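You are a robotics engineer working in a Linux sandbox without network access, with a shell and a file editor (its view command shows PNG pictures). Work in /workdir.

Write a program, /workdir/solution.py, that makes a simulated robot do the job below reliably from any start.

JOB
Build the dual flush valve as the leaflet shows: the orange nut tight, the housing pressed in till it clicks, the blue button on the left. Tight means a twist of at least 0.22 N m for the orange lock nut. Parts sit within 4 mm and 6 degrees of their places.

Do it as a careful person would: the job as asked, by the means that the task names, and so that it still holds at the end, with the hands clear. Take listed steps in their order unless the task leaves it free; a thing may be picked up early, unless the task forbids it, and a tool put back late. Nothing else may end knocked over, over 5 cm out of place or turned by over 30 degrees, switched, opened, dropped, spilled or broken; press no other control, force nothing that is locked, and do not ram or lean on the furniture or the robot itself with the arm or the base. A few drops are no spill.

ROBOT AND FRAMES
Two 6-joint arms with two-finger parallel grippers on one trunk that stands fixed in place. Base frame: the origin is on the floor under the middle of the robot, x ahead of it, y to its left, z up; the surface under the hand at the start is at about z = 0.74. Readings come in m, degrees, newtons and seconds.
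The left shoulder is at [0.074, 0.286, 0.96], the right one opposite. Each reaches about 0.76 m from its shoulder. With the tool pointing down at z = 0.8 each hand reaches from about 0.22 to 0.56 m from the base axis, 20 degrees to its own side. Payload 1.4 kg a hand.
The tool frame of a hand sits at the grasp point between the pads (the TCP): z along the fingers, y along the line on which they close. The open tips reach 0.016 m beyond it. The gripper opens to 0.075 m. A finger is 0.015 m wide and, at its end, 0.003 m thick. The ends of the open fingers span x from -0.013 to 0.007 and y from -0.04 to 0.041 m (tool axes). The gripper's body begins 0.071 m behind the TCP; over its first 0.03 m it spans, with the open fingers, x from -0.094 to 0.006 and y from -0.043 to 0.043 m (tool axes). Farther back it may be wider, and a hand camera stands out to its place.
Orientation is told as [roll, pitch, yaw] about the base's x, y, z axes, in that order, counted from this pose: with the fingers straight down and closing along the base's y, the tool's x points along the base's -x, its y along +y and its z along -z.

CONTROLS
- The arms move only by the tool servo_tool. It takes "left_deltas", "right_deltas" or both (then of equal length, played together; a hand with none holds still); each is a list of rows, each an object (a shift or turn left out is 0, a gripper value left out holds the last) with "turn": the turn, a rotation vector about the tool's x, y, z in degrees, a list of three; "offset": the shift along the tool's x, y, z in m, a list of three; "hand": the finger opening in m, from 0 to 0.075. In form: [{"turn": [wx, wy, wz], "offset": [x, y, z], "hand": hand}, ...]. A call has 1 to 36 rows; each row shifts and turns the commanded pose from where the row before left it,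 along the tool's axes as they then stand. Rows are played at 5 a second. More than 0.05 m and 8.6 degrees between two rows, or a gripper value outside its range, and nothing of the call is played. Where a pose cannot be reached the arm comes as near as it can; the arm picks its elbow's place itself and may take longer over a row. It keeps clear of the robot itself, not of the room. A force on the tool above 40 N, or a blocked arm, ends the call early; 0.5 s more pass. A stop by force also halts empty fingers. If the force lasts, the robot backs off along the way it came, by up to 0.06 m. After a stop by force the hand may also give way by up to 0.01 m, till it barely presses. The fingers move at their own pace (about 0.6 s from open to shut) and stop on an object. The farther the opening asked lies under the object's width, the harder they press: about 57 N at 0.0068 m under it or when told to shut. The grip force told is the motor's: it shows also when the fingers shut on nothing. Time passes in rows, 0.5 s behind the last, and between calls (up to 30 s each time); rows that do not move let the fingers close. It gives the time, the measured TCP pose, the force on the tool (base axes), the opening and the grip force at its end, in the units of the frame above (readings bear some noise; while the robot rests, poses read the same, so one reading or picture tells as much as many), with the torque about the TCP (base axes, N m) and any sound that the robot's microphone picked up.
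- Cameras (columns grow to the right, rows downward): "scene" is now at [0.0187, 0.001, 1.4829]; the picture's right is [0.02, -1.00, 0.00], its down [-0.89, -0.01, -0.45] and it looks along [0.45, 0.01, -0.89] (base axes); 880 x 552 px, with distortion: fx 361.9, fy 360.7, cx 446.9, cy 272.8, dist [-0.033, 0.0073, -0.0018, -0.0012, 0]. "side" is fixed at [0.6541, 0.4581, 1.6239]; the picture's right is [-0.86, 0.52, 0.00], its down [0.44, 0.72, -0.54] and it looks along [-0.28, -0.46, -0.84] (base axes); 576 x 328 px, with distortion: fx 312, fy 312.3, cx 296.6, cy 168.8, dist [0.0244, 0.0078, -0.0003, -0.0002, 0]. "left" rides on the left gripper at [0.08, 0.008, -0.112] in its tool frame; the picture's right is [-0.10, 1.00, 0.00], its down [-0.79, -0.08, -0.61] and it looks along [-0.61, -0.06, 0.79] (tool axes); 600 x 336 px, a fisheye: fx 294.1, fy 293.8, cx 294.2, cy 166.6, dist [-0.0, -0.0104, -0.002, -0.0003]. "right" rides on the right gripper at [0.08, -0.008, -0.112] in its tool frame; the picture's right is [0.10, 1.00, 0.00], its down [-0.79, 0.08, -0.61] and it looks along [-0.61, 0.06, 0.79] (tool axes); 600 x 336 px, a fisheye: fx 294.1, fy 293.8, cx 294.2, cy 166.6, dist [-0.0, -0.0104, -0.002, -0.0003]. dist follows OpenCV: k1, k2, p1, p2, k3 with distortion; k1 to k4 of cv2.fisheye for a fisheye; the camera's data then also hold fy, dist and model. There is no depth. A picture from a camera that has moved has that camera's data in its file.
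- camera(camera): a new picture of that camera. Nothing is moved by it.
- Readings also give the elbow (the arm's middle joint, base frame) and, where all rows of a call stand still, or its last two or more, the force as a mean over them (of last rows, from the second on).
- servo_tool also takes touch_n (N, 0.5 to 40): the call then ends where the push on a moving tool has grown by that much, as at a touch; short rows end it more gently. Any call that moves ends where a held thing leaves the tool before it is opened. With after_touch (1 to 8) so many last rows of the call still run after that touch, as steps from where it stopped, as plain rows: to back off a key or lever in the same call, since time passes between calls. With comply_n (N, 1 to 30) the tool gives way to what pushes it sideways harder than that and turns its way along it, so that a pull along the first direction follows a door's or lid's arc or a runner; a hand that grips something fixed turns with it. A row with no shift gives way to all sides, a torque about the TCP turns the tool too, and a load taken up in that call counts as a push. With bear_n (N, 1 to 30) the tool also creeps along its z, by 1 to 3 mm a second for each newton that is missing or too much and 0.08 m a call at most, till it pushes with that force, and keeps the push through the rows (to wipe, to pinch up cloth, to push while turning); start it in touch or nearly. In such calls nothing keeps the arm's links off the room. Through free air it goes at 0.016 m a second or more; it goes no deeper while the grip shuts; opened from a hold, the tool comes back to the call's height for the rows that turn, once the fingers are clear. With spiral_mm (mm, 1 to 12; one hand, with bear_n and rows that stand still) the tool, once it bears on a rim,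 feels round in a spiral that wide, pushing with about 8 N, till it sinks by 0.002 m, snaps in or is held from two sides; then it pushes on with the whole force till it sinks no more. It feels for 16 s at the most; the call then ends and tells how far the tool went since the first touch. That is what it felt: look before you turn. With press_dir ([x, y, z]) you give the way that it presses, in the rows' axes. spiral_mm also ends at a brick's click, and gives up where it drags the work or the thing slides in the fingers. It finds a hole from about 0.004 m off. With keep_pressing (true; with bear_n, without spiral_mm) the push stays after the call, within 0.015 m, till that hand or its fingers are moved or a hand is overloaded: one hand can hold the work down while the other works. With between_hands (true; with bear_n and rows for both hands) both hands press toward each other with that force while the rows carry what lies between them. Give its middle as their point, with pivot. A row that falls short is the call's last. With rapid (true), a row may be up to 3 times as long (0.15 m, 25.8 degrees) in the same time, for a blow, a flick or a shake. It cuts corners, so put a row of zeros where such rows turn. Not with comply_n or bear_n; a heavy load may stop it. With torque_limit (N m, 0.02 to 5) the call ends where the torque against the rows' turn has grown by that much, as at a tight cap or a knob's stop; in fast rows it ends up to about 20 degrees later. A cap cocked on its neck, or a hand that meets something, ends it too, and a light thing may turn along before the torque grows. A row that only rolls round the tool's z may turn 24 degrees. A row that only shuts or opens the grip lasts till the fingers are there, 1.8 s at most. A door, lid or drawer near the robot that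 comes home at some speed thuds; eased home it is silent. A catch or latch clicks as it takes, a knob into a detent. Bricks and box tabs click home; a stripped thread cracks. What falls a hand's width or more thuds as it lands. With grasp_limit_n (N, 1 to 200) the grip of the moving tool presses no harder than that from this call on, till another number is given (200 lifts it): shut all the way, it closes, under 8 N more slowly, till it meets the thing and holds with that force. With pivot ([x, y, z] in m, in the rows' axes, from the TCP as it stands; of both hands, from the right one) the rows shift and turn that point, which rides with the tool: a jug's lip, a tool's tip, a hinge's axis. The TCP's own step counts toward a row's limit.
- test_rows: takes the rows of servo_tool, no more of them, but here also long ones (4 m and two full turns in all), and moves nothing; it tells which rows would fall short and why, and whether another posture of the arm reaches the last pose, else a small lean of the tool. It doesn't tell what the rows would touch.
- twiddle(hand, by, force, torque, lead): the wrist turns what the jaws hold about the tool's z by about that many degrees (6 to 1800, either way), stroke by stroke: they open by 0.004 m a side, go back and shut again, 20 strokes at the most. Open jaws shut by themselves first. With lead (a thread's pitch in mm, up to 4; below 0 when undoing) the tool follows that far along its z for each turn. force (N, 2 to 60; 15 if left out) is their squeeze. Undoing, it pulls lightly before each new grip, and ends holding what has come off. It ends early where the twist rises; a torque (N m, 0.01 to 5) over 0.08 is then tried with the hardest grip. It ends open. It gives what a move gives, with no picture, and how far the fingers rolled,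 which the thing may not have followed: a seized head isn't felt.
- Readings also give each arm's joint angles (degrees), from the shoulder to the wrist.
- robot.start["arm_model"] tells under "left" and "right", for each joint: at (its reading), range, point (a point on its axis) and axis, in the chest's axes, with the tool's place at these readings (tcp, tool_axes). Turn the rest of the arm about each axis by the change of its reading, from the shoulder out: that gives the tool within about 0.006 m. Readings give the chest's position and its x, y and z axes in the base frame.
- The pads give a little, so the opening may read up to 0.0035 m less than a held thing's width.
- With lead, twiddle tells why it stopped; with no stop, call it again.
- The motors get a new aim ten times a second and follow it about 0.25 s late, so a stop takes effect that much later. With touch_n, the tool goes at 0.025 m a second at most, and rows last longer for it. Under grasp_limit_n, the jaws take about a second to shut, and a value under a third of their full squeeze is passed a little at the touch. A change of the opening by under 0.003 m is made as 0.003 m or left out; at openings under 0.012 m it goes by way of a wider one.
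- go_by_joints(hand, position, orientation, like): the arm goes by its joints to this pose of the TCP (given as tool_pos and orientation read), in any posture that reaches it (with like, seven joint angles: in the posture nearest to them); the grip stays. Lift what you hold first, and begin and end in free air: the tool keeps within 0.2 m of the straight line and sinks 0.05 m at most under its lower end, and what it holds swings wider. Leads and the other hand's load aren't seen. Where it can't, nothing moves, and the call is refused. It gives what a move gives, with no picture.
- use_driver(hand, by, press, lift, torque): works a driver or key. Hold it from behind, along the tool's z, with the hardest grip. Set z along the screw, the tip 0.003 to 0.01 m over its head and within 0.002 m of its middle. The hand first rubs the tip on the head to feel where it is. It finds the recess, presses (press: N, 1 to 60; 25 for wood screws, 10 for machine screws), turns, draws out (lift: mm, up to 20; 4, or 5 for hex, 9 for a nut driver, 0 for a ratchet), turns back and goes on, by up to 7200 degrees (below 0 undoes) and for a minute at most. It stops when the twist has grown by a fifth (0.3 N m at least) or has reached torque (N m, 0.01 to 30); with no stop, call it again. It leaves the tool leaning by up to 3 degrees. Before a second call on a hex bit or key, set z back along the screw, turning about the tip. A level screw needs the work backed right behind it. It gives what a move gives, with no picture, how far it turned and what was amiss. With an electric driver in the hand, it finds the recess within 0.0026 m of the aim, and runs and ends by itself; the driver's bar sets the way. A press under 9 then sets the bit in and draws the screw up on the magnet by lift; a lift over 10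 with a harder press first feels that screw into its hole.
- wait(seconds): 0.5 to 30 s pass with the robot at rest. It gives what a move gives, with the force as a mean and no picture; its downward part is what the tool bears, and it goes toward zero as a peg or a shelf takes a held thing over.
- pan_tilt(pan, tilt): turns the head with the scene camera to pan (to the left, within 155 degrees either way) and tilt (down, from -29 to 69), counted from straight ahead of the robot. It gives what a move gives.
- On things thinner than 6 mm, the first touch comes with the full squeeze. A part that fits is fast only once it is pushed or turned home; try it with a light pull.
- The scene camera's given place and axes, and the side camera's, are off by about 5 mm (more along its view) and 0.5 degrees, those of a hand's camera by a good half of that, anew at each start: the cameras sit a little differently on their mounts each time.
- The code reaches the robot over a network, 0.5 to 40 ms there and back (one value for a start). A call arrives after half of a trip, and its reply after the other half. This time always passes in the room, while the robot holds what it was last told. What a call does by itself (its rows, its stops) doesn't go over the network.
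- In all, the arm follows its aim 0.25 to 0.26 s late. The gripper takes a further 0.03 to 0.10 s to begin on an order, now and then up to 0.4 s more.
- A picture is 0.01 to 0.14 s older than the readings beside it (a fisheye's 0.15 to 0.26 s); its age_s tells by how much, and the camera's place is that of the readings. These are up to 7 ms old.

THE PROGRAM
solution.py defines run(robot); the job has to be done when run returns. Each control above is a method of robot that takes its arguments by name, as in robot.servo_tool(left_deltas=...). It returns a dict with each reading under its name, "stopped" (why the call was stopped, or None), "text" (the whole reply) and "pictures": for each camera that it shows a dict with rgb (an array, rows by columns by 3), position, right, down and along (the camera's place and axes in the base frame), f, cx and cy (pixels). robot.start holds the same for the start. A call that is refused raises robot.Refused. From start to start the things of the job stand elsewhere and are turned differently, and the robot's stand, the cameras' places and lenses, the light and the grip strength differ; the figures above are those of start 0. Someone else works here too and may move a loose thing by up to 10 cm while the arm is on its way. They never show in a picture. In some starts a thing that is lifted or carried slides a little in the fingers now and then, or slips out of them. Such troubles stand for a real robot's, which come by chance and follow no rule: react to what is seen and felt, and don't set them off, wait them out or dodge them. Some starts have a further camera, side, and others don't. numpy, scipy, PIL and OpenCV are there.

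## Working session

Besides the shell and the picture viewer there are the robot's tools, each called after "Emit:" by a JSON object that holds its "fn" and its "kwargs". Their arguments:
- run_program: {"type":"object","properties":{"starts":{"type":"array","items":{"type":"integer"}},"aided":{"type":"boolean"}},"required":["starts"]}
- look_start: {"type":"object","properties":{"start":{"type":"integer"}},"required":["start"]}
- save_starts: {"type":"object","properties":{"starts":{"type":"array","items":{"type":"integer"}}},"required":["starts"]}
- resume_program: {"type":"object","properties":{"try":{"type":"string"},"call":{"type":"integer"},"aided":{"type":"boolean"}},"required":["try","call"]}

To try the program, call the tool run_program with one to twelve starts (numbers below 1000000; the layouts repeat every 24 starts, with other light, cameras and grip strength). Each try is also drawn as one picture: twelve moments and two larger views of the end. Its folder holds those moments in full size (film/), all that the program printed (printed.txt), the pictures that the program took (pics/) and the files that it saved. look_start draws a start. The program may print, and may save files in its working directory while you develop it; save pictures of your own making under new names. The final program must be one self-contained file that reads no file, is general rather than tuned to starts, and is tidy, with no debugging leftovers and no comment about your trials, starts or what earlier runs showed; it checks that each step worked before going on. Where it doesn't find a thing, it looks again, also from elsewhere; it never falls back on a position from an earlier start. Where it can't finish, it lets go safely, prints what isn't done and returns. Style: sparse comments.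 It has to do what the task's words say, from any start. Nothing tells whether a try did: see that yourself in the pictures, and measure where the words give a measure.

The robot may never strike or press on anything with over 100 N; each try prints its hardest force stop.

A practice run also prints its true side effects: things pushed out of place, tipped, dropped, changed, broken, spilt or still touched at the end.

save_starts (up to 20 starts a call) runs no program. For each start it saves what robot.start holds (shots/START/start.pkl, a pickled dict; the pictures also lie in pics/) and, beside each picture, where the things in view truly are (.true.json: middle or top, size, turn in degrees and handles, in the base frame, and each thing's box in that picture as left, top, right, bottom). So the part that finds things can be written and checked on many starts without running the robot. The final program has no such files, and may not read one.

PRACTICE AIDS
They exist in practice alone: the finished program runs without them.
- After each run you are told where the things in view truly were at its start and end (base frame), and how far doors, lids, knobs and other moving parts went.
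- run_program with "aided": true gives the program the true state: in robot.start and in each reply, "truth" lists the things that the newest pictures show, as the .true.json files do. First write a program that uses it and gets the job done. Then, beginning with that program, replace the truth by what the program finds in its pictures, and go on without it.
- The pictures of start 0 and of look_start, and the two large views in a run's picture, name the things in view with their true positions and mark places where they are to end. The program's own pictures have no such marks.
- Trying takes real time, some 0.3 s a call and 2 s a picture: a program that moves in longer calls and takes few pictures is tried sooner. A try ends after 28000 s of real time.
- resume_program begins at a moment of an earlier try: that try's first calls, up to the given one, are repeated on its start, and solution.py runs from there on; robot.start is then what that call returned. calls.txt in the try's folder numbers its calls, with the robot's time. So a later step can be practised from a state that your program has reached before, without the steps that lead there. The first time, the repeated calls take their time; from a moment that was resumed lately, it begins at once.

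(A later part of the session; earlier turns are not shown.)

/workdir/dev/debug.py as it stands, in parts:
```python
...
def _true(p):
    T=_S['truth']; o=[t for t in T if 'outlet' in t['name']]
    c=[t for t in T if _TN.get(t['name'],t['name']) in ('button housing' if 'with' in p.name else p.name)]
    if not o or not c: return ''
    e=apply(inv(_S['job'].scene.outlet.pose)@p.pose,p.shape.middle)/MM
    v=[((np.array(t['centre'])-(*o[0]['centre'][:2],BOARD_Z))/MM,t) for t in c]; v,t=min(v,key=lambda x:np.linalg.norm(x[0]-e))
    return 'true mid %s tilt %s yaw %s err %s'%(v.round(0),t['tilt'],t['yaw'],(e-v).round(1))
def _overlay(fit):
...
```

```bash
cd /workdir && for d in runs/023_start*; do s=${d##*start}; awk -v s=$s '/RECONSIDER.*True/{n=$1; name=$4" "$5; sub(/ [0-9.]+$/,"",name); so=$(NF-1); want=1; next} want && $1==n && index($0,name) && /true mid/{print s,so,$0; want=0}' $d/log.txt; done | sed 's/  */ /g; s/\[ /[/g; s/\. /  /g; s/\.\]/]/g; s/-0 /0 /g; s/  */ /g; s/ [0-9]*s / /; s/true mid/T/' | cut -c1-150; grep -c "RECONSIDER" runs/023*/log.txt | tr '\n' ' '
```

```text
51 0.21 242 green float 186/0.29/0.29 [-182.1 318.4 -1.7 -16 -1 0.5] T [-184 318 6] tilt 18 yaw 117.0 err [-0.9 0.2 1.9]
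51 0.29 248 green float 146/0.39/0.37 [-182.4 319 110 -13.6 -2.2 0.6] T [-183 318 116] tilt 18 yaw 117.0 err [-1.7 0.6 3.7]
51 0.38 282 green float 95/0.49/0.45 [0.1 3.2 53 -0.9 -5.2 90.2] T [1 1 62] tilt 0 yaw -152.0 err [-1 1.3 1 ]
51 0.37 292 green float 196/0.50/0.50 [-0.8 1.6 51.1 0.8 -1.2 90 ] T [0 -1 62] tilt 0 yaw -152.0 err [-0.7 2.4 -0.9]
51 0.47 440 cage 108/0.57/0.57 [2.5 0.6 35.3 0.3 0.5 -60 ] T [0 0 77] tilt 0 yaw -171.0 err [2.7 0.9 -0.7]
51 0.42 667 left leg 71/0.49/0.49 [63.9 -240.5 112 -3.1 -1.4 0.4] T [65 -240 175] tilt 0 yaw -90.0 err [-4.8 -2.2 4.9]
51 0.41 671 left leg 121/0.52/0.52 [1.4 54.6 65.3 -0.6 2.1 60.5] T [1 58 133] tilt 3 yaw -30.0 err [-0.3 -0.9 0.3]
51 0.38 793 left leg 82/0.50/0.50 [0 45.1 18.4 -0.9 0.8 60 ] T [0 45 87] tilt 0 yaw -30.0 err [-1.1 1 -0.6]
51 0.16 957 bridge 201/0.60/0.60 [2.6 0.3 141.2 7.7 0.1 -179.8] T [3 0 147] tilt 8 yaw -90.0 err [0.4 0.3 -0.3]
51 0.27 960 bridge 275/0.60/0.59 [0.4 -0.2 140.7 1.4 0 -179.9] T [0 0 146] tilt 0 yaw -90.0 err [0.5 -0.2 0.2]
51 0.40 1075 bridge 199/0.62/0.59 [2.3 -2.1 140.6 -0.2 0.1 -179.6] T [2 -2 147] tilt 1 yaw -90.0 err [0.3 -0.1 -0.9]
51 0.52 1078 bridge 278/0.62/0.62 [0.7 -0.3 140.7 0.8 -0.1 -179.7] T [0 0 146] tilt 0 yaw -90.0 err [0.8 -0.3 0.2]
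51 0.44 1147 left leg 93/0.54/0.54 [0 45 18 0.4 0.5 60 ] T [1 46 87] tilt 0 yaw -31.0 err [-0.6 -0.4 -1 ]
51 0.38 1212 bridge with housing 445/0.50/0.44 [1.6 1.2 140.8 0.5 -0.1 179.4] T [2 1 156] tilt 0 yaw 89.0 err [-0.3 0.2 -1.7]
51 0.30 1266 bridge with housing 465/0.50/0.43 [2.6 2.8 140.7 0.4 0 179.2] T [3 3 156] tilt 0 yaw 89.0 err [-0.3 -0.1 -1.9]
51 0.40 1269 bridge with housing 504/0.54/0.48 [-0.1 0.4 140.6 1.3 -0.2 179.3] T [0 0 156] tilt 0 yaw 89.0 err [0.2 0.4 -2 ]
51 0.22 1294 bridge with housing 466/0.50/0.43 [3.4 2.7 140.7 0.6 0.1 -179.1] T [4 3 156] tilt 0 yaw 91.0 err [-0.4 -0.3 -1.9]
51 0.27 1299 bridge with housing 490/0.52/0.46 [-0.3 0.6 140.6 1.2 0 -179.7] T [0 0 156] tilt 0 yaw 90.0 err [0 0.6 -1.9]
52 0.55 238 overflow tube 78/0.63/0.61 [0.8 -0.8 45.9 0.6 -0.6 -15 ] T [0 0 86] tilt 0 yaw 87.0 err [1.2 -1.2 -0.1]
52 0.15 397 orange nut 176/0.58/0.55 [-0.3 -0.1 98.6 14.1 -13.2 -29.9] T [2 -3 108] tilt 20 yaw 47.0 err [0 0.7 -0.4]
52 0.23 409 orange nut 114/0.51/0.51 [-1.4 -1.8 35.8 -0.2 -0.4 -30 ] T [-1 -2 45] tilt 0 yaw 48.0 err [-0.4 0.2 0.3]
52 0.18 419 orange nut 104/0.51/0.51 [0.3 -1.7 36.4 -0.2 -0.4 -30 ] T [0 0 45] tilt 0 yaw -70.0 err [0.2 -1.8 0.9]
52 0.42 637 right leg 61/0.66/0.50 [67.4 -300.2 106.2 1.7 -0.2 -0.1] T [67 -300 174] tilt 0 yaw -91.0 err [2.3 -0.4 0.2]
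52 0.19 687 left leg 94/0.45/0.26 [0.1 45.1 17.7 0.4 0.3 15 ] T [1 45 87] tilt 0 yaw -75.0 err [-0.5 0.4 -1.3]
52 0.42 743 bridge 184/0.60/0.48 [1.3 1 140.5 1.7 0.4 179.6] T [1 1 147] tilt 1 yaw -90.0 err [0.4 0.1 -1 ]
52 0.23 754 right leg 97/0.49/0.49 [0 -44.9 17.2 0.7 1 30 ] T [1 -44 87] tilt 2 yaw -61.0 err [-0.1 0.2 -1.8]
52 0.06 758 left leg 56/0.64/0.23 [0 45 17.9 0.9 0.2 15 ] T [0 45 87] tilt 0 yaw -75.0 err [1.1 0.2 -1.1]
52 0.41 849 green button 66/0.65/0.48 [97 -188.6 104 14.4 2.7 12.4] T [105 -187 128] tilt 2 yaw 12.0 err [-2 -0.5 -0.9]
52 0.33 853 green button 154/0.58/0.44 [3.4 -9.9 190.6 0.4 -13.8 87.4] T [4 -16 214] tilt 14 yaw 89.0 err [-0.5 0.3 -0.2]
52 0.30 896 bridge with housing 435/0.49/0.39 [2.3 2.9 140.7 0.8 0.6 179.2] T [3 3 156] tilt 1 yaw 90.0 err [-0.5 0 -1.9]
52 0.32 899 bridge with housing 473/0.48/0.40 [-0.9 1.4 140.8 0.2 0.2 -179.7] T [0 1 156] tilt 0 yaw 90.0 err [-0.9 0.4 -1.7]
52 0.26 923 green button 115/0.38/0.31 [-0.3 -11.5 150.7 0.4 -1.9 93.1] T [0 -11 175] tilt 2 yaw 92.0 err [-0.2 -1.3 -0.4]
52 0.30 964 bridge with housing 382/0.49/0.37 [1.7 2 140.9 1.1 0 179.3] T [3 3 156] tilt 1 yaw 89.0 err [-1.1 -1 -1.7]
52 0.34 967 bridge with housing 425/0.51/0.43 [-0.9 -0.1 140.7 0 0.3 179.4] T [0 0 156] tilt 0 yaw 89.0 err [-0.9 0 -1.8]
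52 0.28 985 bridge with housing 383/0.52/0.42 [1.9 2.4 140.7 1.5 0.1 179.5] T [3 3 156] tilt 1 yaw 89.0 err [-0.8 -0.6 -1.9]
52 0.32 1008 bridge with housing 385/0.52/0.41 [0.7 2.9 140.7 1.2 0.2 -179.1] T [2 4 156] tilt 0 yaw 91.0 err [-1 -1 -1.9]
52 0.36 1013 bridge with housing 295/0.53/0.46 [0.8 -0.1 140.4 -0.3 0.4 -178.7] T [1 0 156] tilt 0 yaw 91.0 err [-0.2 0 -2.2]
53 0.27 824 right leg 61/0.55/0.55 [0 -45.1 18.1 1 -0.7 30 ] T [1 -46 87] tilt 1 yaw -60.0 err [0.2 0.1 -0.9]
53 0.21 957 bridge 206/0.59/0.59 [3.9 -1.2 141.3 6.4 0 0.4] T [4 -1 147] tilt 8 yaw -90.0 err [0.5 -0.2 -0.3]
53 0.29 960 bridge 264/0.62/0.62 [-0.1 -0.2 140.7 0.7 0 0.2] T [0 0 146] tilt 0 yaw -90.0 err [0 -0.2 0.2]
53 0.19 1046 bridge 219/0.57/0.57 [5.8 -0.9 140.8 3.2 -0.1 0.2] T [6 -1 147] tilt 3 yaw -90.0 err [0.1 0.1 -0.8]
53 0.27 1049 bridge 288/0.62/0.62 [-1 -0.3 140.6 0.4 -0.1 -0.1] T [-1 0 146] tilt 0 yaw -90.0 err [0 -0.3 0.1]
53 0.17 1246 bridge 210/0.60/0.60 [4.7 0.1 141.4 6.7 0.2 0.3] T [5 0 147] tilt 7 yaw -89.0 err [0.4 0.1 -0.1]
53 0.26 1249 bridge 261/0.67/0.67 [0.4 0.2 140.7 0.8 -0.1 0.4] T [0 0 146] tilt 0 yaw -90.0 err [0.5 0.2 0.2]
53 0.13 1321 bridge 210/0.56/0.56 [3.4 -2.2 141.4 6.9 -0.1 0.1] T [4 -3 147] tilt 8 yaw -90.0 err [0.1 0.8 -0.2]
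53 0.27 1324 bridge 259/0.63/0.63 [0.3 -0.2 140.6 0.1 -0.1 -0.1] T [0 -1 146] tilt 0 yaw -90.0 err [0.3 0.8 0.1]
53 0.33 1405 bridge 200/0.62/0.62 [3.1 -1 140.8 0.4 -0.1 -1.4] T [3 -1 147] tilt 0 yaw -91.0 err [0.1 0 -0.7]
53 0.27 1487 bridge 215/0.60/0.60 [3.8 0 141.1 3.8 0 0.1] T [4 0 147] tilt 4 yaw -90.0 err [0.1 0 -0.4]
53 0.35 1490 bridge 273/0.67/0.67 [0.1 -0.3 140.9 0.8 -0.1 0.1] T [0 -1 146] tilt 0 yaw -90.0 err [0.1 0.7 0.4]
53 0.40 1597 bridge 227/0.66/0.46 [2.4 1.6 140.8 0 -0.2 0.1] T [2 1 147] tilt 1 yaw -90.0 err [0.4 0.6 -0.7]
54 0.42 145 red seal 143/0.52/0.52 [-0.1 0.7 31.5 -0.9 -1.2 -30 ] T [0 1 39] tilt 1 yaw 136.0 err [-0.2 -0.5 -0.1]
54 0.44 252 overflow tube 60/0.58/0.56 [0.7 0 46 -0.8 0.4 -30 ] T [-1 0 86] tilt 1 yaw 148.0 err [1.1 0.2 0 ]
54 0.25 755 left leg 82/0.41/0.28 [0 45 19.2 0.5 0.3 60 ] T [0 45 87] tilt 0 yaw -31.0 err [0.6 0.4 0.2]
54 0.45 787 button housing 224/0.57/0.52 [-111.3 -153 -1.9 0 0 121 ] T [-114 -155 12] tilt 0 yaw -149.0 err [2.7 2 -1.8]
54 0.40 812 bridge 199/0.54/0.47 [1.1 -0.3 140.5 2.7 0.2 179.9] T [1 0 146] tilt 1 yaw 90.0 err [0.4 -0.3 0 ]
54 0.49 815 bridge 268/0.58/0.56 [0.6 0.1 140.5 1.9 0.3 179.4] T [0 0 146] tilt 0 yaw 90.0 err [0.8 0.1 0 ]
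54 0.26 896 right leg 95/0.44/0.42 [-0.1 -45 17.7 1.1 -0.1 15 ] T [1 -45 87] tilt 1 yaw -76.0 err [0.3 -0.1 -1.4]
54 0.40 971 bridge with housing 500/0.50/0.48 [2.4 -2.6 140.8 1 -0.1 179.4] T [2 -2 156] tilt 0 yaw -91.0 err [0.6 -0.6 -1.7]
54 0.35 975 bridge with housing 434/0.50/0.48 [0.3 1.6 140 -0.4 0.1 179.5] T [-1 0 156] tilt 0 yaw -90.0 err [1.2 1.6 -2.6]
55 0.25 99 red seal 234/0.42/0.41 [-0.5 0 62.8 13.3 -3.2 -44.6] T [1 -1 70] tilt 12 yaw 19.0 err [0.3 0.6 0 ]
55 0.43 244 overflow tube 39/0.68/0.65 [0.6 -0.1 45.7 2.1 -1.7 15 ] T [0 -1 86] tilt 1 yaw 153.0 err [2.1 -0.3 -0.4]
55 0.43 260 green float 241/0.51/0.51 [2.3 0.2 50.9 -1.2 -1 -15 ] T [2 0 62] tilt 0 yaw 154.0 err [0.1 0.1 -1.1]
55 0.36 452 orange nut 195/0.49/0.49 [0.9 -0.4 35.1 -1 -0.2 -45 ] T [0 0 45] tilt 0 yaw -129.0 err [0.7 -0.4 -0.4]
55 0.39 658 left leg 90/0.50/0.47 [67.5 -243.2 -2.3 0 0 0 ] T [65 -240 68] tilt 0 yaw -90.0 err [2.5 -3.2 -2.3]
55 0.28 679 left leg 91/0.38/0.34 [-9.8 47.3 67.9 1.9 -0.2 14.8] T [-9 47 136] tilt 1 yaw -76.0 err [1.5 0.1 -0.1]
55 0.28 702 left leg 128/0.38/0.36 [0 45 17.3 1 -0.1 15 ] T [1 44 87] tilt 1 yaw -76.0 err [0.2 0.9 -1.7]
55 0.37 710 right leg 103/0.62/0.44 [66.8 -299.1 -3.5 0 0 0.1] T [65 -300 68] tilt 0 yaw -90.0 err [1.8 0.9 -3.5]
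55 0.45 753 bridge 84/0.59/0.56 [55.7 -398.9 -1.8 -0.3 -8.1 25.5] T [55 -399 4] tilt 8 yaw 117.0 err [0.7 -0.7 -0.4]
55 0.17 793 right leg 88/0.52/0.41 [-0.1 -45.1 19.5 -0.3 -2 30 ] T [-1 -48 87] tilt 2 yaw -60.0 err [0.5 0.6 0.5]
55 0.21 796 right leg 85/0.51/0.31 [0.1 -45 19.1 0.3 -0.3 30 ] T [0 -46 87] tilt 0 yaw -60.0 err [0.4 0.6 0.1]
55 0.23 799 left leg 58/0.52/0.42 [0 45 19.5 2.3 0.5 15 ] T [-2 45 87] tilt 1 yaw -77.0 err [4.8 0.6 0.4]
55 0.35 879 bridge 253/0.46/0.46 [0.2 -1.8 140.8 -4.8 0 -179.5] T [-1 -2 147] tilt 7 yaw -89.0 err [0.7 0.2 -0.8]
55 0.33 882 bridge 280/0.47/0.47 [3.2 -0.3 140.3 1.1 -0.3 -179.2] T [2 -1 147] tilt 1 yaw -90.0 err [1.3 0.7 -1.2]
55 0.15 980 bridge 232/0.50/0.50 [4.9 -3.3 141 -0.6 -0.1 -179.6] T [5 -4 147] tilt 1 yaw -89.0 err [-0.2 0.7 -0.5]
55 0.22 983 bridge 328/0.47/0.47 [0.7 -0.4 140.7 1.3 0.1 179.6] T [1 -1 146] tilt 0 yaw -90.0 err [-0.2 0.6 0.2]
55 0.34 1046 bridge 225/0.50/0.50 [0.7 -2.9 140.4 0.5 -0.1 179.9] T [1 -4 147] tilt 1 yaw -90.0 err [-0.2 1.1 -1.1]
55 0.34 1049 bridge 314/0.46/0.44 [1.7 0 140.2 0.7 -0.4 -179.4] T [1 -1 146] tilt 0 yaw -90.0 err [0.7 1 -0.3]
55 0.46 1120 bridge 223/0.52/0.52 [1.9 -0.4 140.6 0.3 0.1 -179.8] T [2 -1 147] tilt 1 yaw -90.0 err [-0.1 0.6 -0.9]
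55 0.32 1188 bridge 246/0.49/0.49 [1.3 -2.6 141 -4.8 0 179.8] T [1 -4 147] tilt 6 yaw -90.0 err [-0.2 1.4 -0.6]
55 0.30 1191 bridge 280/0.45/0.43 [0.4 -0.1 140.6 0.1 0 179.6] T [1 -1 146] tilt 0 yaw -90.0 err [-0.6 0.9 0.1]
55 0.31 1338 bridge 231/0.50/0.50 [3 -1.5 140.9 -4.5 -0.1 -179.4] T [3 -3 147] tilt 6 yaw -90.0 err [-0.4 1.5 -0.6]
55 0.34 1341 bridge 336/0.47/0.46 [-0.1 0.2 140.5 0.7 0.1 179.3] T [1 -1 146] tilt 0 yaw -90.0 err [-1 1.2 0 ]
55 0.35 1447 bridge 237/0.51/0.51 [2.5 -0.3 141.2 -5.1 0 -180 ] T [2 -1 147] tilt 6 yaw -90.0 err [0 0.7 -0.4]
55 0.37 1464 bridge 436/0.49/0.49 [0.5 0.1 140.6 0 0.1 -179.8] T [1 -1 146] tilt 0 yaw -90.0 err [-0.5 1.2 0.1]
55 0.27 1514 left leg 69/0.50/0.50 [0 45 19 -0.1 0.3 15 ] T [1 45 87] tilt 0 yaw -79.0 err [-1.2 0.4 0 ]
55 0.43 1530 blue button 63/0.69/0.51 [115.5 -105.5 91.7 -4.5 3.2 67 ] T [113 -108 115] tilt 6 yaw -113.0 err [0.7 3.8 0.5]
56 0.37 141 red seal 70/0.46/0.44 [-1.5 0.9 30.6 6.7 -3.8 -59.4] T [0 0 39] tilt 1 yaw 114.0 err [-0.6 0.4 -1 ]
56 0.34 155 red seal 191/0.47/0.47 [0.7 0.2 32.1 -3.2 -0.8 -60 ] T [0 0 40] tilt 3 yaw 113.0 err [0.3 0.1 -0.5]
56 0.38 223 green float 116/0.45/0.44 [-10.2 163.4 107.1 -1.5 0.2 0 ] T [-13 163 119] tilt 0 yaw 93.0 err [2.5 0.4 -1.9]
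56 0.52 869 button housing 349/0.61/0.59 [-2.4 -1.5 181.6 3.1 -1.2 0 ] T [-2 -2 194] tilt 3 yaw -90.0 err [0.2 0.2 -0.3]
56 0.54 895 bridge 270/0.61/0.61 [0.2 1.4 141 -1.1 0.3 -0.7] T [0 1 147] tilt 1 yaw -90.0 err [0.1 0.5 -0.5]
56 0.46 911 bridge 236/0.62/0.62 [2.4 1.4 141.3 -1.2 0.4 -0.3] T [3 1 147] tilt 2 yaw -90.0 err [-0.7 0.5 -0.2]
56 0.35 922 left leg 107/0.58/0.56 [0 45.1 18 1.7 0.1 60 ] T [2 45 87] tilt 2 yaw -28.0 err [0 0.2 -1.1]
58 0.24 82 red seal 236/0.50/0.47 [0 -0.9 66.2 14.7 -8.1 15.4] T [2 -1 73] tilt 17 yaw 5.0 err [-0.1 -0.9 0.3]
58 0.24 180 overflow tube 146/0.35/0.31 [-125.6 -46.4 38.5 -4.2 6.2 -30 ] T [-130 -40 88] tilt 1 yaw 74.0 err [1.5 -2 -9.9]
58 0.32 856 left leg 97/0.59/0.38 [0 45 18.2 0.3 0.2 15 ] T [0 45 87] tilt 0 yaw -75.0 err [0.4 0.3 -0.8]
58 0.33 877 right leg 112/0.43/0.39 [-0.1 -45 17.9 -1.2 0.1 45 ] T [2 -45 87] tilt 2 yaw -45.0 err [-3.5 0.1 -1.1]
58 0.29 883 right leg 149/0.47/0.40 [0 -44.9 17.7 0.3 0 45 ] T [0 -45 87] tilt 0 yaw -45.0 err [0.3 0 -1.3]
58 0.27 886 right leg 145/0.48/0.35 [0 -45 16 0.3 0.1 45 ] T [0 -45 87] tilt 0 yaw -45.0 err [0.3 0.1 -3 ]
58 0.38 943 right leg 116/0.49/0.49 [0 -45 18.1 0.2 -0.1 45 ] T [0 -45 87] tilt 0 yaw -45.0 err [0.2 -0.1 -0.9]
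58 0.25 1018 bridge 258/0.58/0.57 [1.4 -2.9 141.7 7.1 -0.1 -179.5] T [1 -3 147] tilt 7 yaw 90.0 err [1.1 0.1 0.2]
58 0.17 1021 bridge 330/0.56/0.56 [-0.9 -0.3 141.2 0.6 -0.1 -179.7] T [-1 0 146] tilt 0 yaw 90.0 err [0.1 -0.3 0.7]
58 0.38 1064 bridge 282/0.55/0.55 [0.2 -1.5 141.4 4 -0.1 179.8] T [0 -2 147] tilt 4 yaw 90.0 err [0.6 0.5 -0.1]
58 0.41 1090 bridge 266/0.55/0.55 [-1.4 -0.9 141.7 5.4 -0.2 -179.6] T [-2 -1 147] tilt 6 yaw 90.0 err [1.2 0.1 0.2]
58 0.44 1106 bridge 251/0.57/0.57 [1.6 -1.5 141.3 -0.5 -0.2 -179.6] T [1 -1 147] tilt 1 yaw 90.0 err [0.5 -0.5 -0.2]
58 0.15 1142 bridge 271/0.59/0.59 [3.3 -2.2 141.4 -0.3 -0.3 179.7] T [3 -2 147] tilt 1 yaw 89.0 err [0.2 -0.2 -0.1]
58 0.41 1145 bridge 329/0.57/0.57 [0.1 -0.7 141.2 0.2 0 179.8] T [0 -1 146] tilt 0 yaw 90.0 err [0.1 0.3 0.7]
58 0.18 1167 bridge 270/0.59/0.59 [4.2 -2 141.5 -1.1 -0.3 179.4] T [4 -2 147] tilt 2 yaw 89.0 err [0.1 0 0 ]
58 0.21 1170 bridge 342/0.52/0.52 [-1 -0.7 141.5 -0.1 -0.5 -179.9] T [0 -1 146] tilt 0 yaw 90.0 err [-1 0.3 1 ]
58 0.42 1188 bridge 268/0.57/0.55 [0.3 -0.1 141.4 4.2 -0.1 179.9] T [1 0 147] tilt 4 yaw 90.0 err [-0.3 -0.1 -0.1]
58 0.40 1215 bridge 258/0.58/0.58 [2.1 -0.3 141.3 -0.2 -0.3 179.9] T [2 0 147] tilt 1 yaw 89.0 err [0 -0.3 -0.2]
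58 0.43 1232 bridge 245/0.60/0.60 [2 -0.5 141.3 -0.3 -0.2 -179.6] T [2 0 147] tilt 1 yaw 90.0 err [0 -0.5 -0.2]
58 0.48 1237 button housing 200/0.59/0.57 [-125.4 -39.8 29.1 -1.6 0.6 179.4] T [-131 -39 44] tilt 0 yaw 90.0 err [5.2 -0.7 -2.8]
58 0.43 1303 right leg 94/0.54/0.49 [0 -44.9 18.6 0.4 0.6 45 ] T [0 -44 87] tilt 1 yaw -47.0 err [0.4 -0.1 -0.4]
58 0.47 1361 bridge with housing 505/0.59/0.54 [4.1 0 140.7 1 0.2 179.7] T [4 0 156] tilt 1 yaw 90.0 err [0.3 0 -1.8]
58 0.52 1364 bridge with housing 575/0.58/0.58 [0.8 0.3 140.9 -0.3 0 179.7] T [1 0 156] tilt 0 yaw 90.0 err [-0.3 0.3 -1.6]
59 0.21 77 red seal 190/0.53/0.50 [0.9 0.2 63.6 -20.4 9 30.4] T [-2 1 71] tilt 22 yaw -171.0 err [0.3 0.4 -0.6]
59 0.37 96 red seal 47/0.35/0.33 [-1.9 1.4 29.5 7.2 -3.9 29.6] T [0 0 39] tilt 1 yaw -173.0 err [-0.9 0.9 -2.2]
59 0.35 112 red seal 145/0.40/0.40 [0.4 0.4 31.4 -0.1 -0.1 30 ] T [0 0 39] tilt 1 yaw -174.0 err [0.4 0.4 -0.2]
59 0.40 637 left leg 147/0.47/0.47 [0 45.1 16.3 0 0.1 15 ] T [0 45 87] tilt 0 yaw -73.0 err [0 0.1 -2.7]
59 0.51 665 right leg 104/0.62/0.62 [62.9 -300.7 -2.4 0 0 0 ] T [65 -300 68] tilt 0 yaw -90.0 err [-2.1 -0.7 -2.4]
59 0.41 730 right leg 192/0.47/0.47 [-0.2 -45.2 17.9 0.1 -0.1 30 ] T [0 -46 87] tilt 0 yaw -60.0 err [0 0.7 -1.1]
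59 0.50 1120 right leg 56/0.65/0.65 [0 -45.2 18.1 -3.1 0.4 30 ] T [0 -45 87] tilt 0 yaw -59.0 err [-3.7 0.2 -1 ]
59 0.23 1250 bridge with housing 419/0.53/0.49 [-4.9 0.5 140.7 -2.4 0.3 -0.2] T [-6 0 156] tilt 3 yaw -90.0 err [0.5 0.6 -1.9]
59 0.25 1262 left leg 64/0.52/0.52 [-0.1 45.1 19 -2.6 -0.1 15 ] T [-2 45 87] tilt 2 yaw -73.0 err [-1.2 -0.1 -0.1]
59 0.19 1268 right leg 70/0.68/0.68 [0.1 -45 18.1 -1.2 -0.1 30 ] T [-1 -45 87] tilt 1 yaw -59.0 err [-0.2 -0.1 -0.9]
59 0.35 1356 bridge with housing 341/0.54/0.48 [1.2 2.7 140.8 0 0 -0.4] T [1 2 156] tilt 1 yaw -91.0 err [0.2 0.7 -1.8]
59 0.42 1360 bridge with housing 349/0.57/0.54 [0.2 0 140.7 0.4 0.1 -0.2] T [0 -1 156] tilt 0 yaw -90.0 err [0.3 1 -1.8]
61 0.37 191 overflow tube 70/0.48/0.44 [0 -0.6 45.8 0.4 -0.2 -60 ] T [0 0 86] tilt 0 yaw 155.0 err [0.3 -0.7 -0.2]
61 0.30 747 right leg 84/0.37/0.37 [0 -45 18.6 -1.8 -0.4 45 ] T [0 -44 87] tilt 0 yaw -47.0 err [-2.2 -1.5 -0.4]
61 0.39 779 right leg 58/0.52/0.52 [0 -45.1 18.6 -1.9 -0.9 45 ] T [2 -45 87] tilt 2 yaw -47.0 err [-4.3 -1.2 -0.5]
61 0.26 782 right leg 62/0.42/0.42 [0 -45 18.2 -3.4 -0.4 45 ] T [0 -44 87] tilt 0 yaw -47.0 err [-4.1 -1.5 -0.9]
61 0.14 805 right leg 192/0.44/0.44 [-0.2 -45.2 17.7 0.3 0 45 ] T [0 -44 87] tilt 0 yaw -47.0 err [0.1 -1.1 -1.3]
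61 0.32 869 left leg 97/0.48/0.48 [0.1 45 17.4 -0.1 1.1 60 ] T [0 46 87] tilt 1 yaw -31.0 err [0 0.3 -1.6]
61 0.39 883 button housing 238/0.51/0.49 [-181.7 -194.8 -3.2 -28.4 6.7 166.3] T [-187 -193 5] tilt 27 yaw -104.0 err [-0.7 -0.3 2.3]
61 0.29 1183 button housing 151/0.49/0.46 [-26.4 41.5 33.8 -57.3 1.2 170.1] T [-195 -199 5] tilt 41 yaw -98.0 err [156.5 240.8 28.7]
61 0.46 1185 button housing 160/0.71/0.71 [-25.2 39.6 30.2 -55.5 0.4 173.1] T [-195 -199 5] tilt 41 yaw -98.0 err [158.1 238.7 28.2]
65 0.34 105 red seal 62/0.39/0.35 [1.1 -0.2 31 -1.9 2.6 0.2] T [0 0 39] tilt 2 yaw -2.0 err [0.8 0.1 -0.7]
65 0.39 414 cage 131/0.44/0.44 [-1 -0.8 35.5 -0.9 0.6 -30 ] T [-3 0 77] tilt 0 yaw 90.0 err [1.4 -0.4 -0.5]
65 0.26 796 bridge 197/0.58/0.45 [2.2 2.4 140.8 0.8 0.5 -0.3] T [2 3 147] tilt 1 yaw 90.0 err [0.2 -0.5 -0.7]
65 0.38 799 bridge 294/0.57/0.46 [0.2 0.5 140.9 1.4 0.5 -0.3] T [0 0 146] tilt 0 yaw 90.0 err [0.3 0.6 0.4]
65 0.33 820 bridge 201/0.55/0.47 [2.1 2.3 140.9 0.2 0.6 -0.2] T [2 2 147] tilt 1 yaw 90.0 err [0.1 0.3 -0.6]
65 0.45 823 bridge 301/0.58/0.52 [0.8 0.7 140.5 1.7 0.5 -0.8] T [1 1 146] tilt 0 yaw 90.0 err [-0.1 -0.2 0 ]
65 0.31 914 blue button 32/0.59/0.43 [-1.8 16.8 138.2 4.1 -3.2 -2.3] T [4 13 163] tilt 1 yaw 179.0 err [-4.1 2.5 -1 ]
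66 0.29 144 red seal 49/0.33/0.31 [1.4 0.8 31.2 -2.6 -1.4 -59.8] T [0 0 38] tilt 0 yaw -161.0 err [1.1 0.6 0.6]
66 0.33 282 overflow tube 247/0.52/0.50 [-0.4 -0.1 46 0 0.1 -30 ] T [-1 0 86] tilt 0 yaw -87.0 err [0.6 0 0 ]
66 0.43 338 overflow tube 53/0.56/0.49 [0.5 0.1 45.7 0.7 -0.4 -30 ] T [0 0 86] tilt 0 yaw -85.0 err [1 -0.2 -0.3]
66 0.46 715 left leg 105/0.52/0.52 [-15.7 49.6 60.7 6.4 -2.2 29.8] T [-9 47 127] tilt 6 yaw -60.0 err [0.9 0.1 1.2]
66 0.36 845 button housing 221/0.52/0.47 [-161.5 -220.8 108.8 44.5 -14.6 72.7] T [-149 -225 122] tilt 0 yaw 162.0 err [-3.1 1.2 -6.2]
66 0.29 849 button housing 309/0.46/0.37 [-4.1 -4.5 191.1 2 46.5 0.9] T [-5 6 198] tilt 54 yaw 91.0 err [1.3 -0.6 0.2]
66 0.47 938 bridge 233/0.61/0.61 [-0.2 4.1 141.2 -0.3 0.2 179.3] T [-1 5 147] tilt 1 yaw 90.0 err [0.8 -0.8 -0.3]
66 0.49 941 bridge 227/0.61/0.61 [0 0.3 141.1 0.4 0.2 179.4] T [-1 1 146] tilt 0 yaw 90.0 err [1 -0.7 0.6]
66 0.21 981 bridge 231/0.57/0.57 [6.1 1.4 142 7.4 0 179.9] T [6 2 147] tilt 10 yaw 90.0 err [0.8 -0.6 0.4]
66 0.45 984 bridge 287/0.59/0.59 [6.6 0.7 140.8 4.4 0 179.8] T [6 1 147] tilt 3 yaw 90.0 err [1 -0.3 -0.7]
66 0.24 1038 bridge 218/0.63/0.63 [4.6 4.3 141.5 -0.6 0.2 179.9] T [4 5 147] tilt 2 yaw 90.0 err [0.5 -0.7 0 ]
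66 0.26 1041 bridge 228/0.65/0.65 [0.6 0.7 140.7 0.3 -0.1 -179.6] T [0 1 146] tilt 0 yaw 90.0 err [0.6 -0.3 0.2]
66 0.52 1083 bridge 205/0.63/0.63 [0.3 0.7 141.1 2.9 0.2 179.9] T [0 1 147] tilt 4 yaw 90.0 err [0.6 -0.3 -0.4]
66 0.47 1123 bridge 225/0.64/0.64 [0.9 3.8 141.1 -0.8 0.1 -180 ] T [0 5 147] tilt 1 yaw 90.0 err [0.8 -1.2 -0.4]
66 0.46 1126 bridge 257/0.65/0.65 [0.4 0.6 140.7 0.3 -0.2 -179.7] T [-1 1 146] tilt 0 yaw 90.0 err [1.4 -0.4 0.2]
66 0.54 1191 bridge 209/0.66/0.66 [0.2 2.2 141.2 -0.7 0.3 179.3] T [0 3 147] tilt 1 yaw 90.0 err [0.2 -0.8 -0.3]
66 0.27 1203 right leg 71/0.50/0.50 [0.1 -45.1 18.4 -0.5 0.9 30 ] T [-1 -43 87] tilt 1 yaw -59.0 err [0.4 -1.1 -0.6]
66 0.28 1250 bridge with housing 651/0.59/0.56 [8.1 0.4 140.7 3.7 0 -0.1] T [8 1 156] tilt 4 yaw 90.0 err [1 -0.5 -1.9]
66 0.22 1262 right leg 54/0.61/0.61 [0 -45 19.5 0.8 -1.2 30 ] T [3 -45 87] tilt 3 yaw -59.0 err [-2.1 -1.4 0.5]
66 0.12 1265 left leg 94/0.53/0.44 [0 45 19 0.1 0.1 30 ] T [0 45 87] tilt 0 yaw -59.0 err [0.2 0.1 0 ]
66 0.18 1388 bridge with housing 335/0.55/0.55 [8.9 -0.2 140.5 3.4 0.1 0 ] T [9 1 156] tilt 4 yaw 90.0 err [0.7 -1.2 -2.1]
66 0.18 1416 right leg 109/0.61/0.61 [0 -44.9 19.1 3.8 -0.4 30 ] T [4 -45 87] tilt 4 yaw -59.0 err [0.5 -0.4 -0.1]
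66 0.11 1421 right leg 106/0.58/0.58 [0 -45 19 -0.1 -0.2 30 ] T [0 -45 87] tilt 0 yaw -59.0 err [-0.2 -0.3 0 ]
68 0.33 78 red seal 350/0.53/0.53 [0.6 -0.1 61.9 -9 8.2 -30 ] T [-1 1 69] tilt 15 yaw 28.0 err [0.4 0 0.1]
68 0.38 177 red seal 62/0.43/0.38 [0.2 0.6 31.9 -1.3 -0.1 0 ] T [0 0 39] tilt 2 yaw 33.0 err [0.1 0.6 0.3]
68 0.41 656 left leg 106/0.54/0.49 [67.2 -238.9 -0.3 0 0 0.1] T [65 -240 68] tilt 0 yaw -90.0 err [2.2 1.1 -0.3]
68 0.36 749 left leg 135/0.42/0.42 [0 45.2 17.7 0.1 0 0 ] T [0 45 87] tilt 0 yaw -90.0 err [0.1 0.2 -1.3]
68 0.39 796 right leg 72/0.57/0.53 [0 -44.9 17.9 0.1 -0.1 30 ] T [0 -45 87] tilt 0 yaw -60.0 err [0.1 -0.1 -1.1]
68 0.35 874 bridge 237/0.67/0.67 [3.5 0.8 141.1 -1.9 0.6 -0.8] T [3 2 147] tilt 2 yaw -90.0 err [0.4 -1.1 -0.4]
68 0.20 884 right leg 62/0.46/0.46 [0 -45.2 19 0.8 0.7 30 ] T [5 -45 87] tilt 5 yaw -59.0 err [-4.1 0.7 0 ]
68 0.11 888 left leg 112/0.47/0.46 [0 44.9 18.1 -0.2 0.5 0 ] T [-1 45 87] tilt 1 yaw -90.0 err [0.7 0.5 -0.9]
68 0.40 1027 bridge with housing 347/0.59/0.50 [3 1.7 140.8 0.6 -0.1 179.6] T [3 1 156] tilt 0 yaw 89.0 err [0.1 0.7 -1.7]
68 0.26 1030 bridge with housing 377/0.56/0.49 [-0.4 0.8 140.7 0.2 0.3 179.6] T [0 1 156] tilt 0 yaw 89.0 err [-0.4 -0.1 -1.8]
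68 0.31 1080 bridge with housing 342/0.57/0.45 [2.9 1.6 140.8 0.8 0 179.2] T [3 2 156] tilt 0 yaw 89.0 err [0.1 -0.4 -1.7]
68 0.31 1103 bridge with housing 342/0.56/0.45 [1 3.2 140.8 0.9 0 -178.8] T [1 3 156] tilt 0 yaw 90.0 err [0.2 0.2 -1.8]
68 0.40 1108 bridge with housing 337/0.62/0.50 [-0.3 -0.1 140.5 0.9 -0.1 -179.1] T [0 0 156] tilt 0 yaw 90.0 err [-0.1 -0.1 -2.1]
runs/023_start51/log.txt:139 runs/023_start52/log.txt:113 runs/023_start53/log.txt:113 runs/023_start54/log.txt:115 runs/023_start55/log.txt:160 runs/023_start56/log.txt:65 runs/023_start58/log.txt:141 runs/023_start59/log.txt:110 runs/023_start61/log.txt:100 runs/023_start65/log.txt:114 runs/023_start66/log.txt:134 runs/023_start68/log.txt:108 
```

```bash
cd /workdir; wc -l src/*.py; ls dev
```

```text
   138 src/a_geom.py
   322 src/b_vision.py
   130 src/c_shapes.py
   219 src/d_arm.py
   320 src/e_scene.py
   195 src/f_find.py
   212 src/g_plan.py
   203 src/h_eyes.py
   293 src/i_job.py
   180 src/j_run.py
  2212 total
base.py
build.py
campose.py
ck.py
crop.py
debug.py
debug_old.py
dims.pkl
dry.py
ed.py
err9.pkl
errs.py
exp1.py
exp2.py
exp3.py
fake.py
fit_dims.py
fit_finger.py
fit_housing.py
hs.py
hs2.py
kin0.py
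l.sh
lagplot.py
lc.sh
lg.sh
m1.py
m2.py
m3.py
m4.py
m5.py
mont.py
ov.py
picks.py
plot.py
plunges.py
regress.py
regress2.py
regress3.py
replay.py
rp.py
seq.py
seq2.py
st.py
survey.pkl
t1.py
t2.py
t3.py
t5.py
tries.py
vis.py
```

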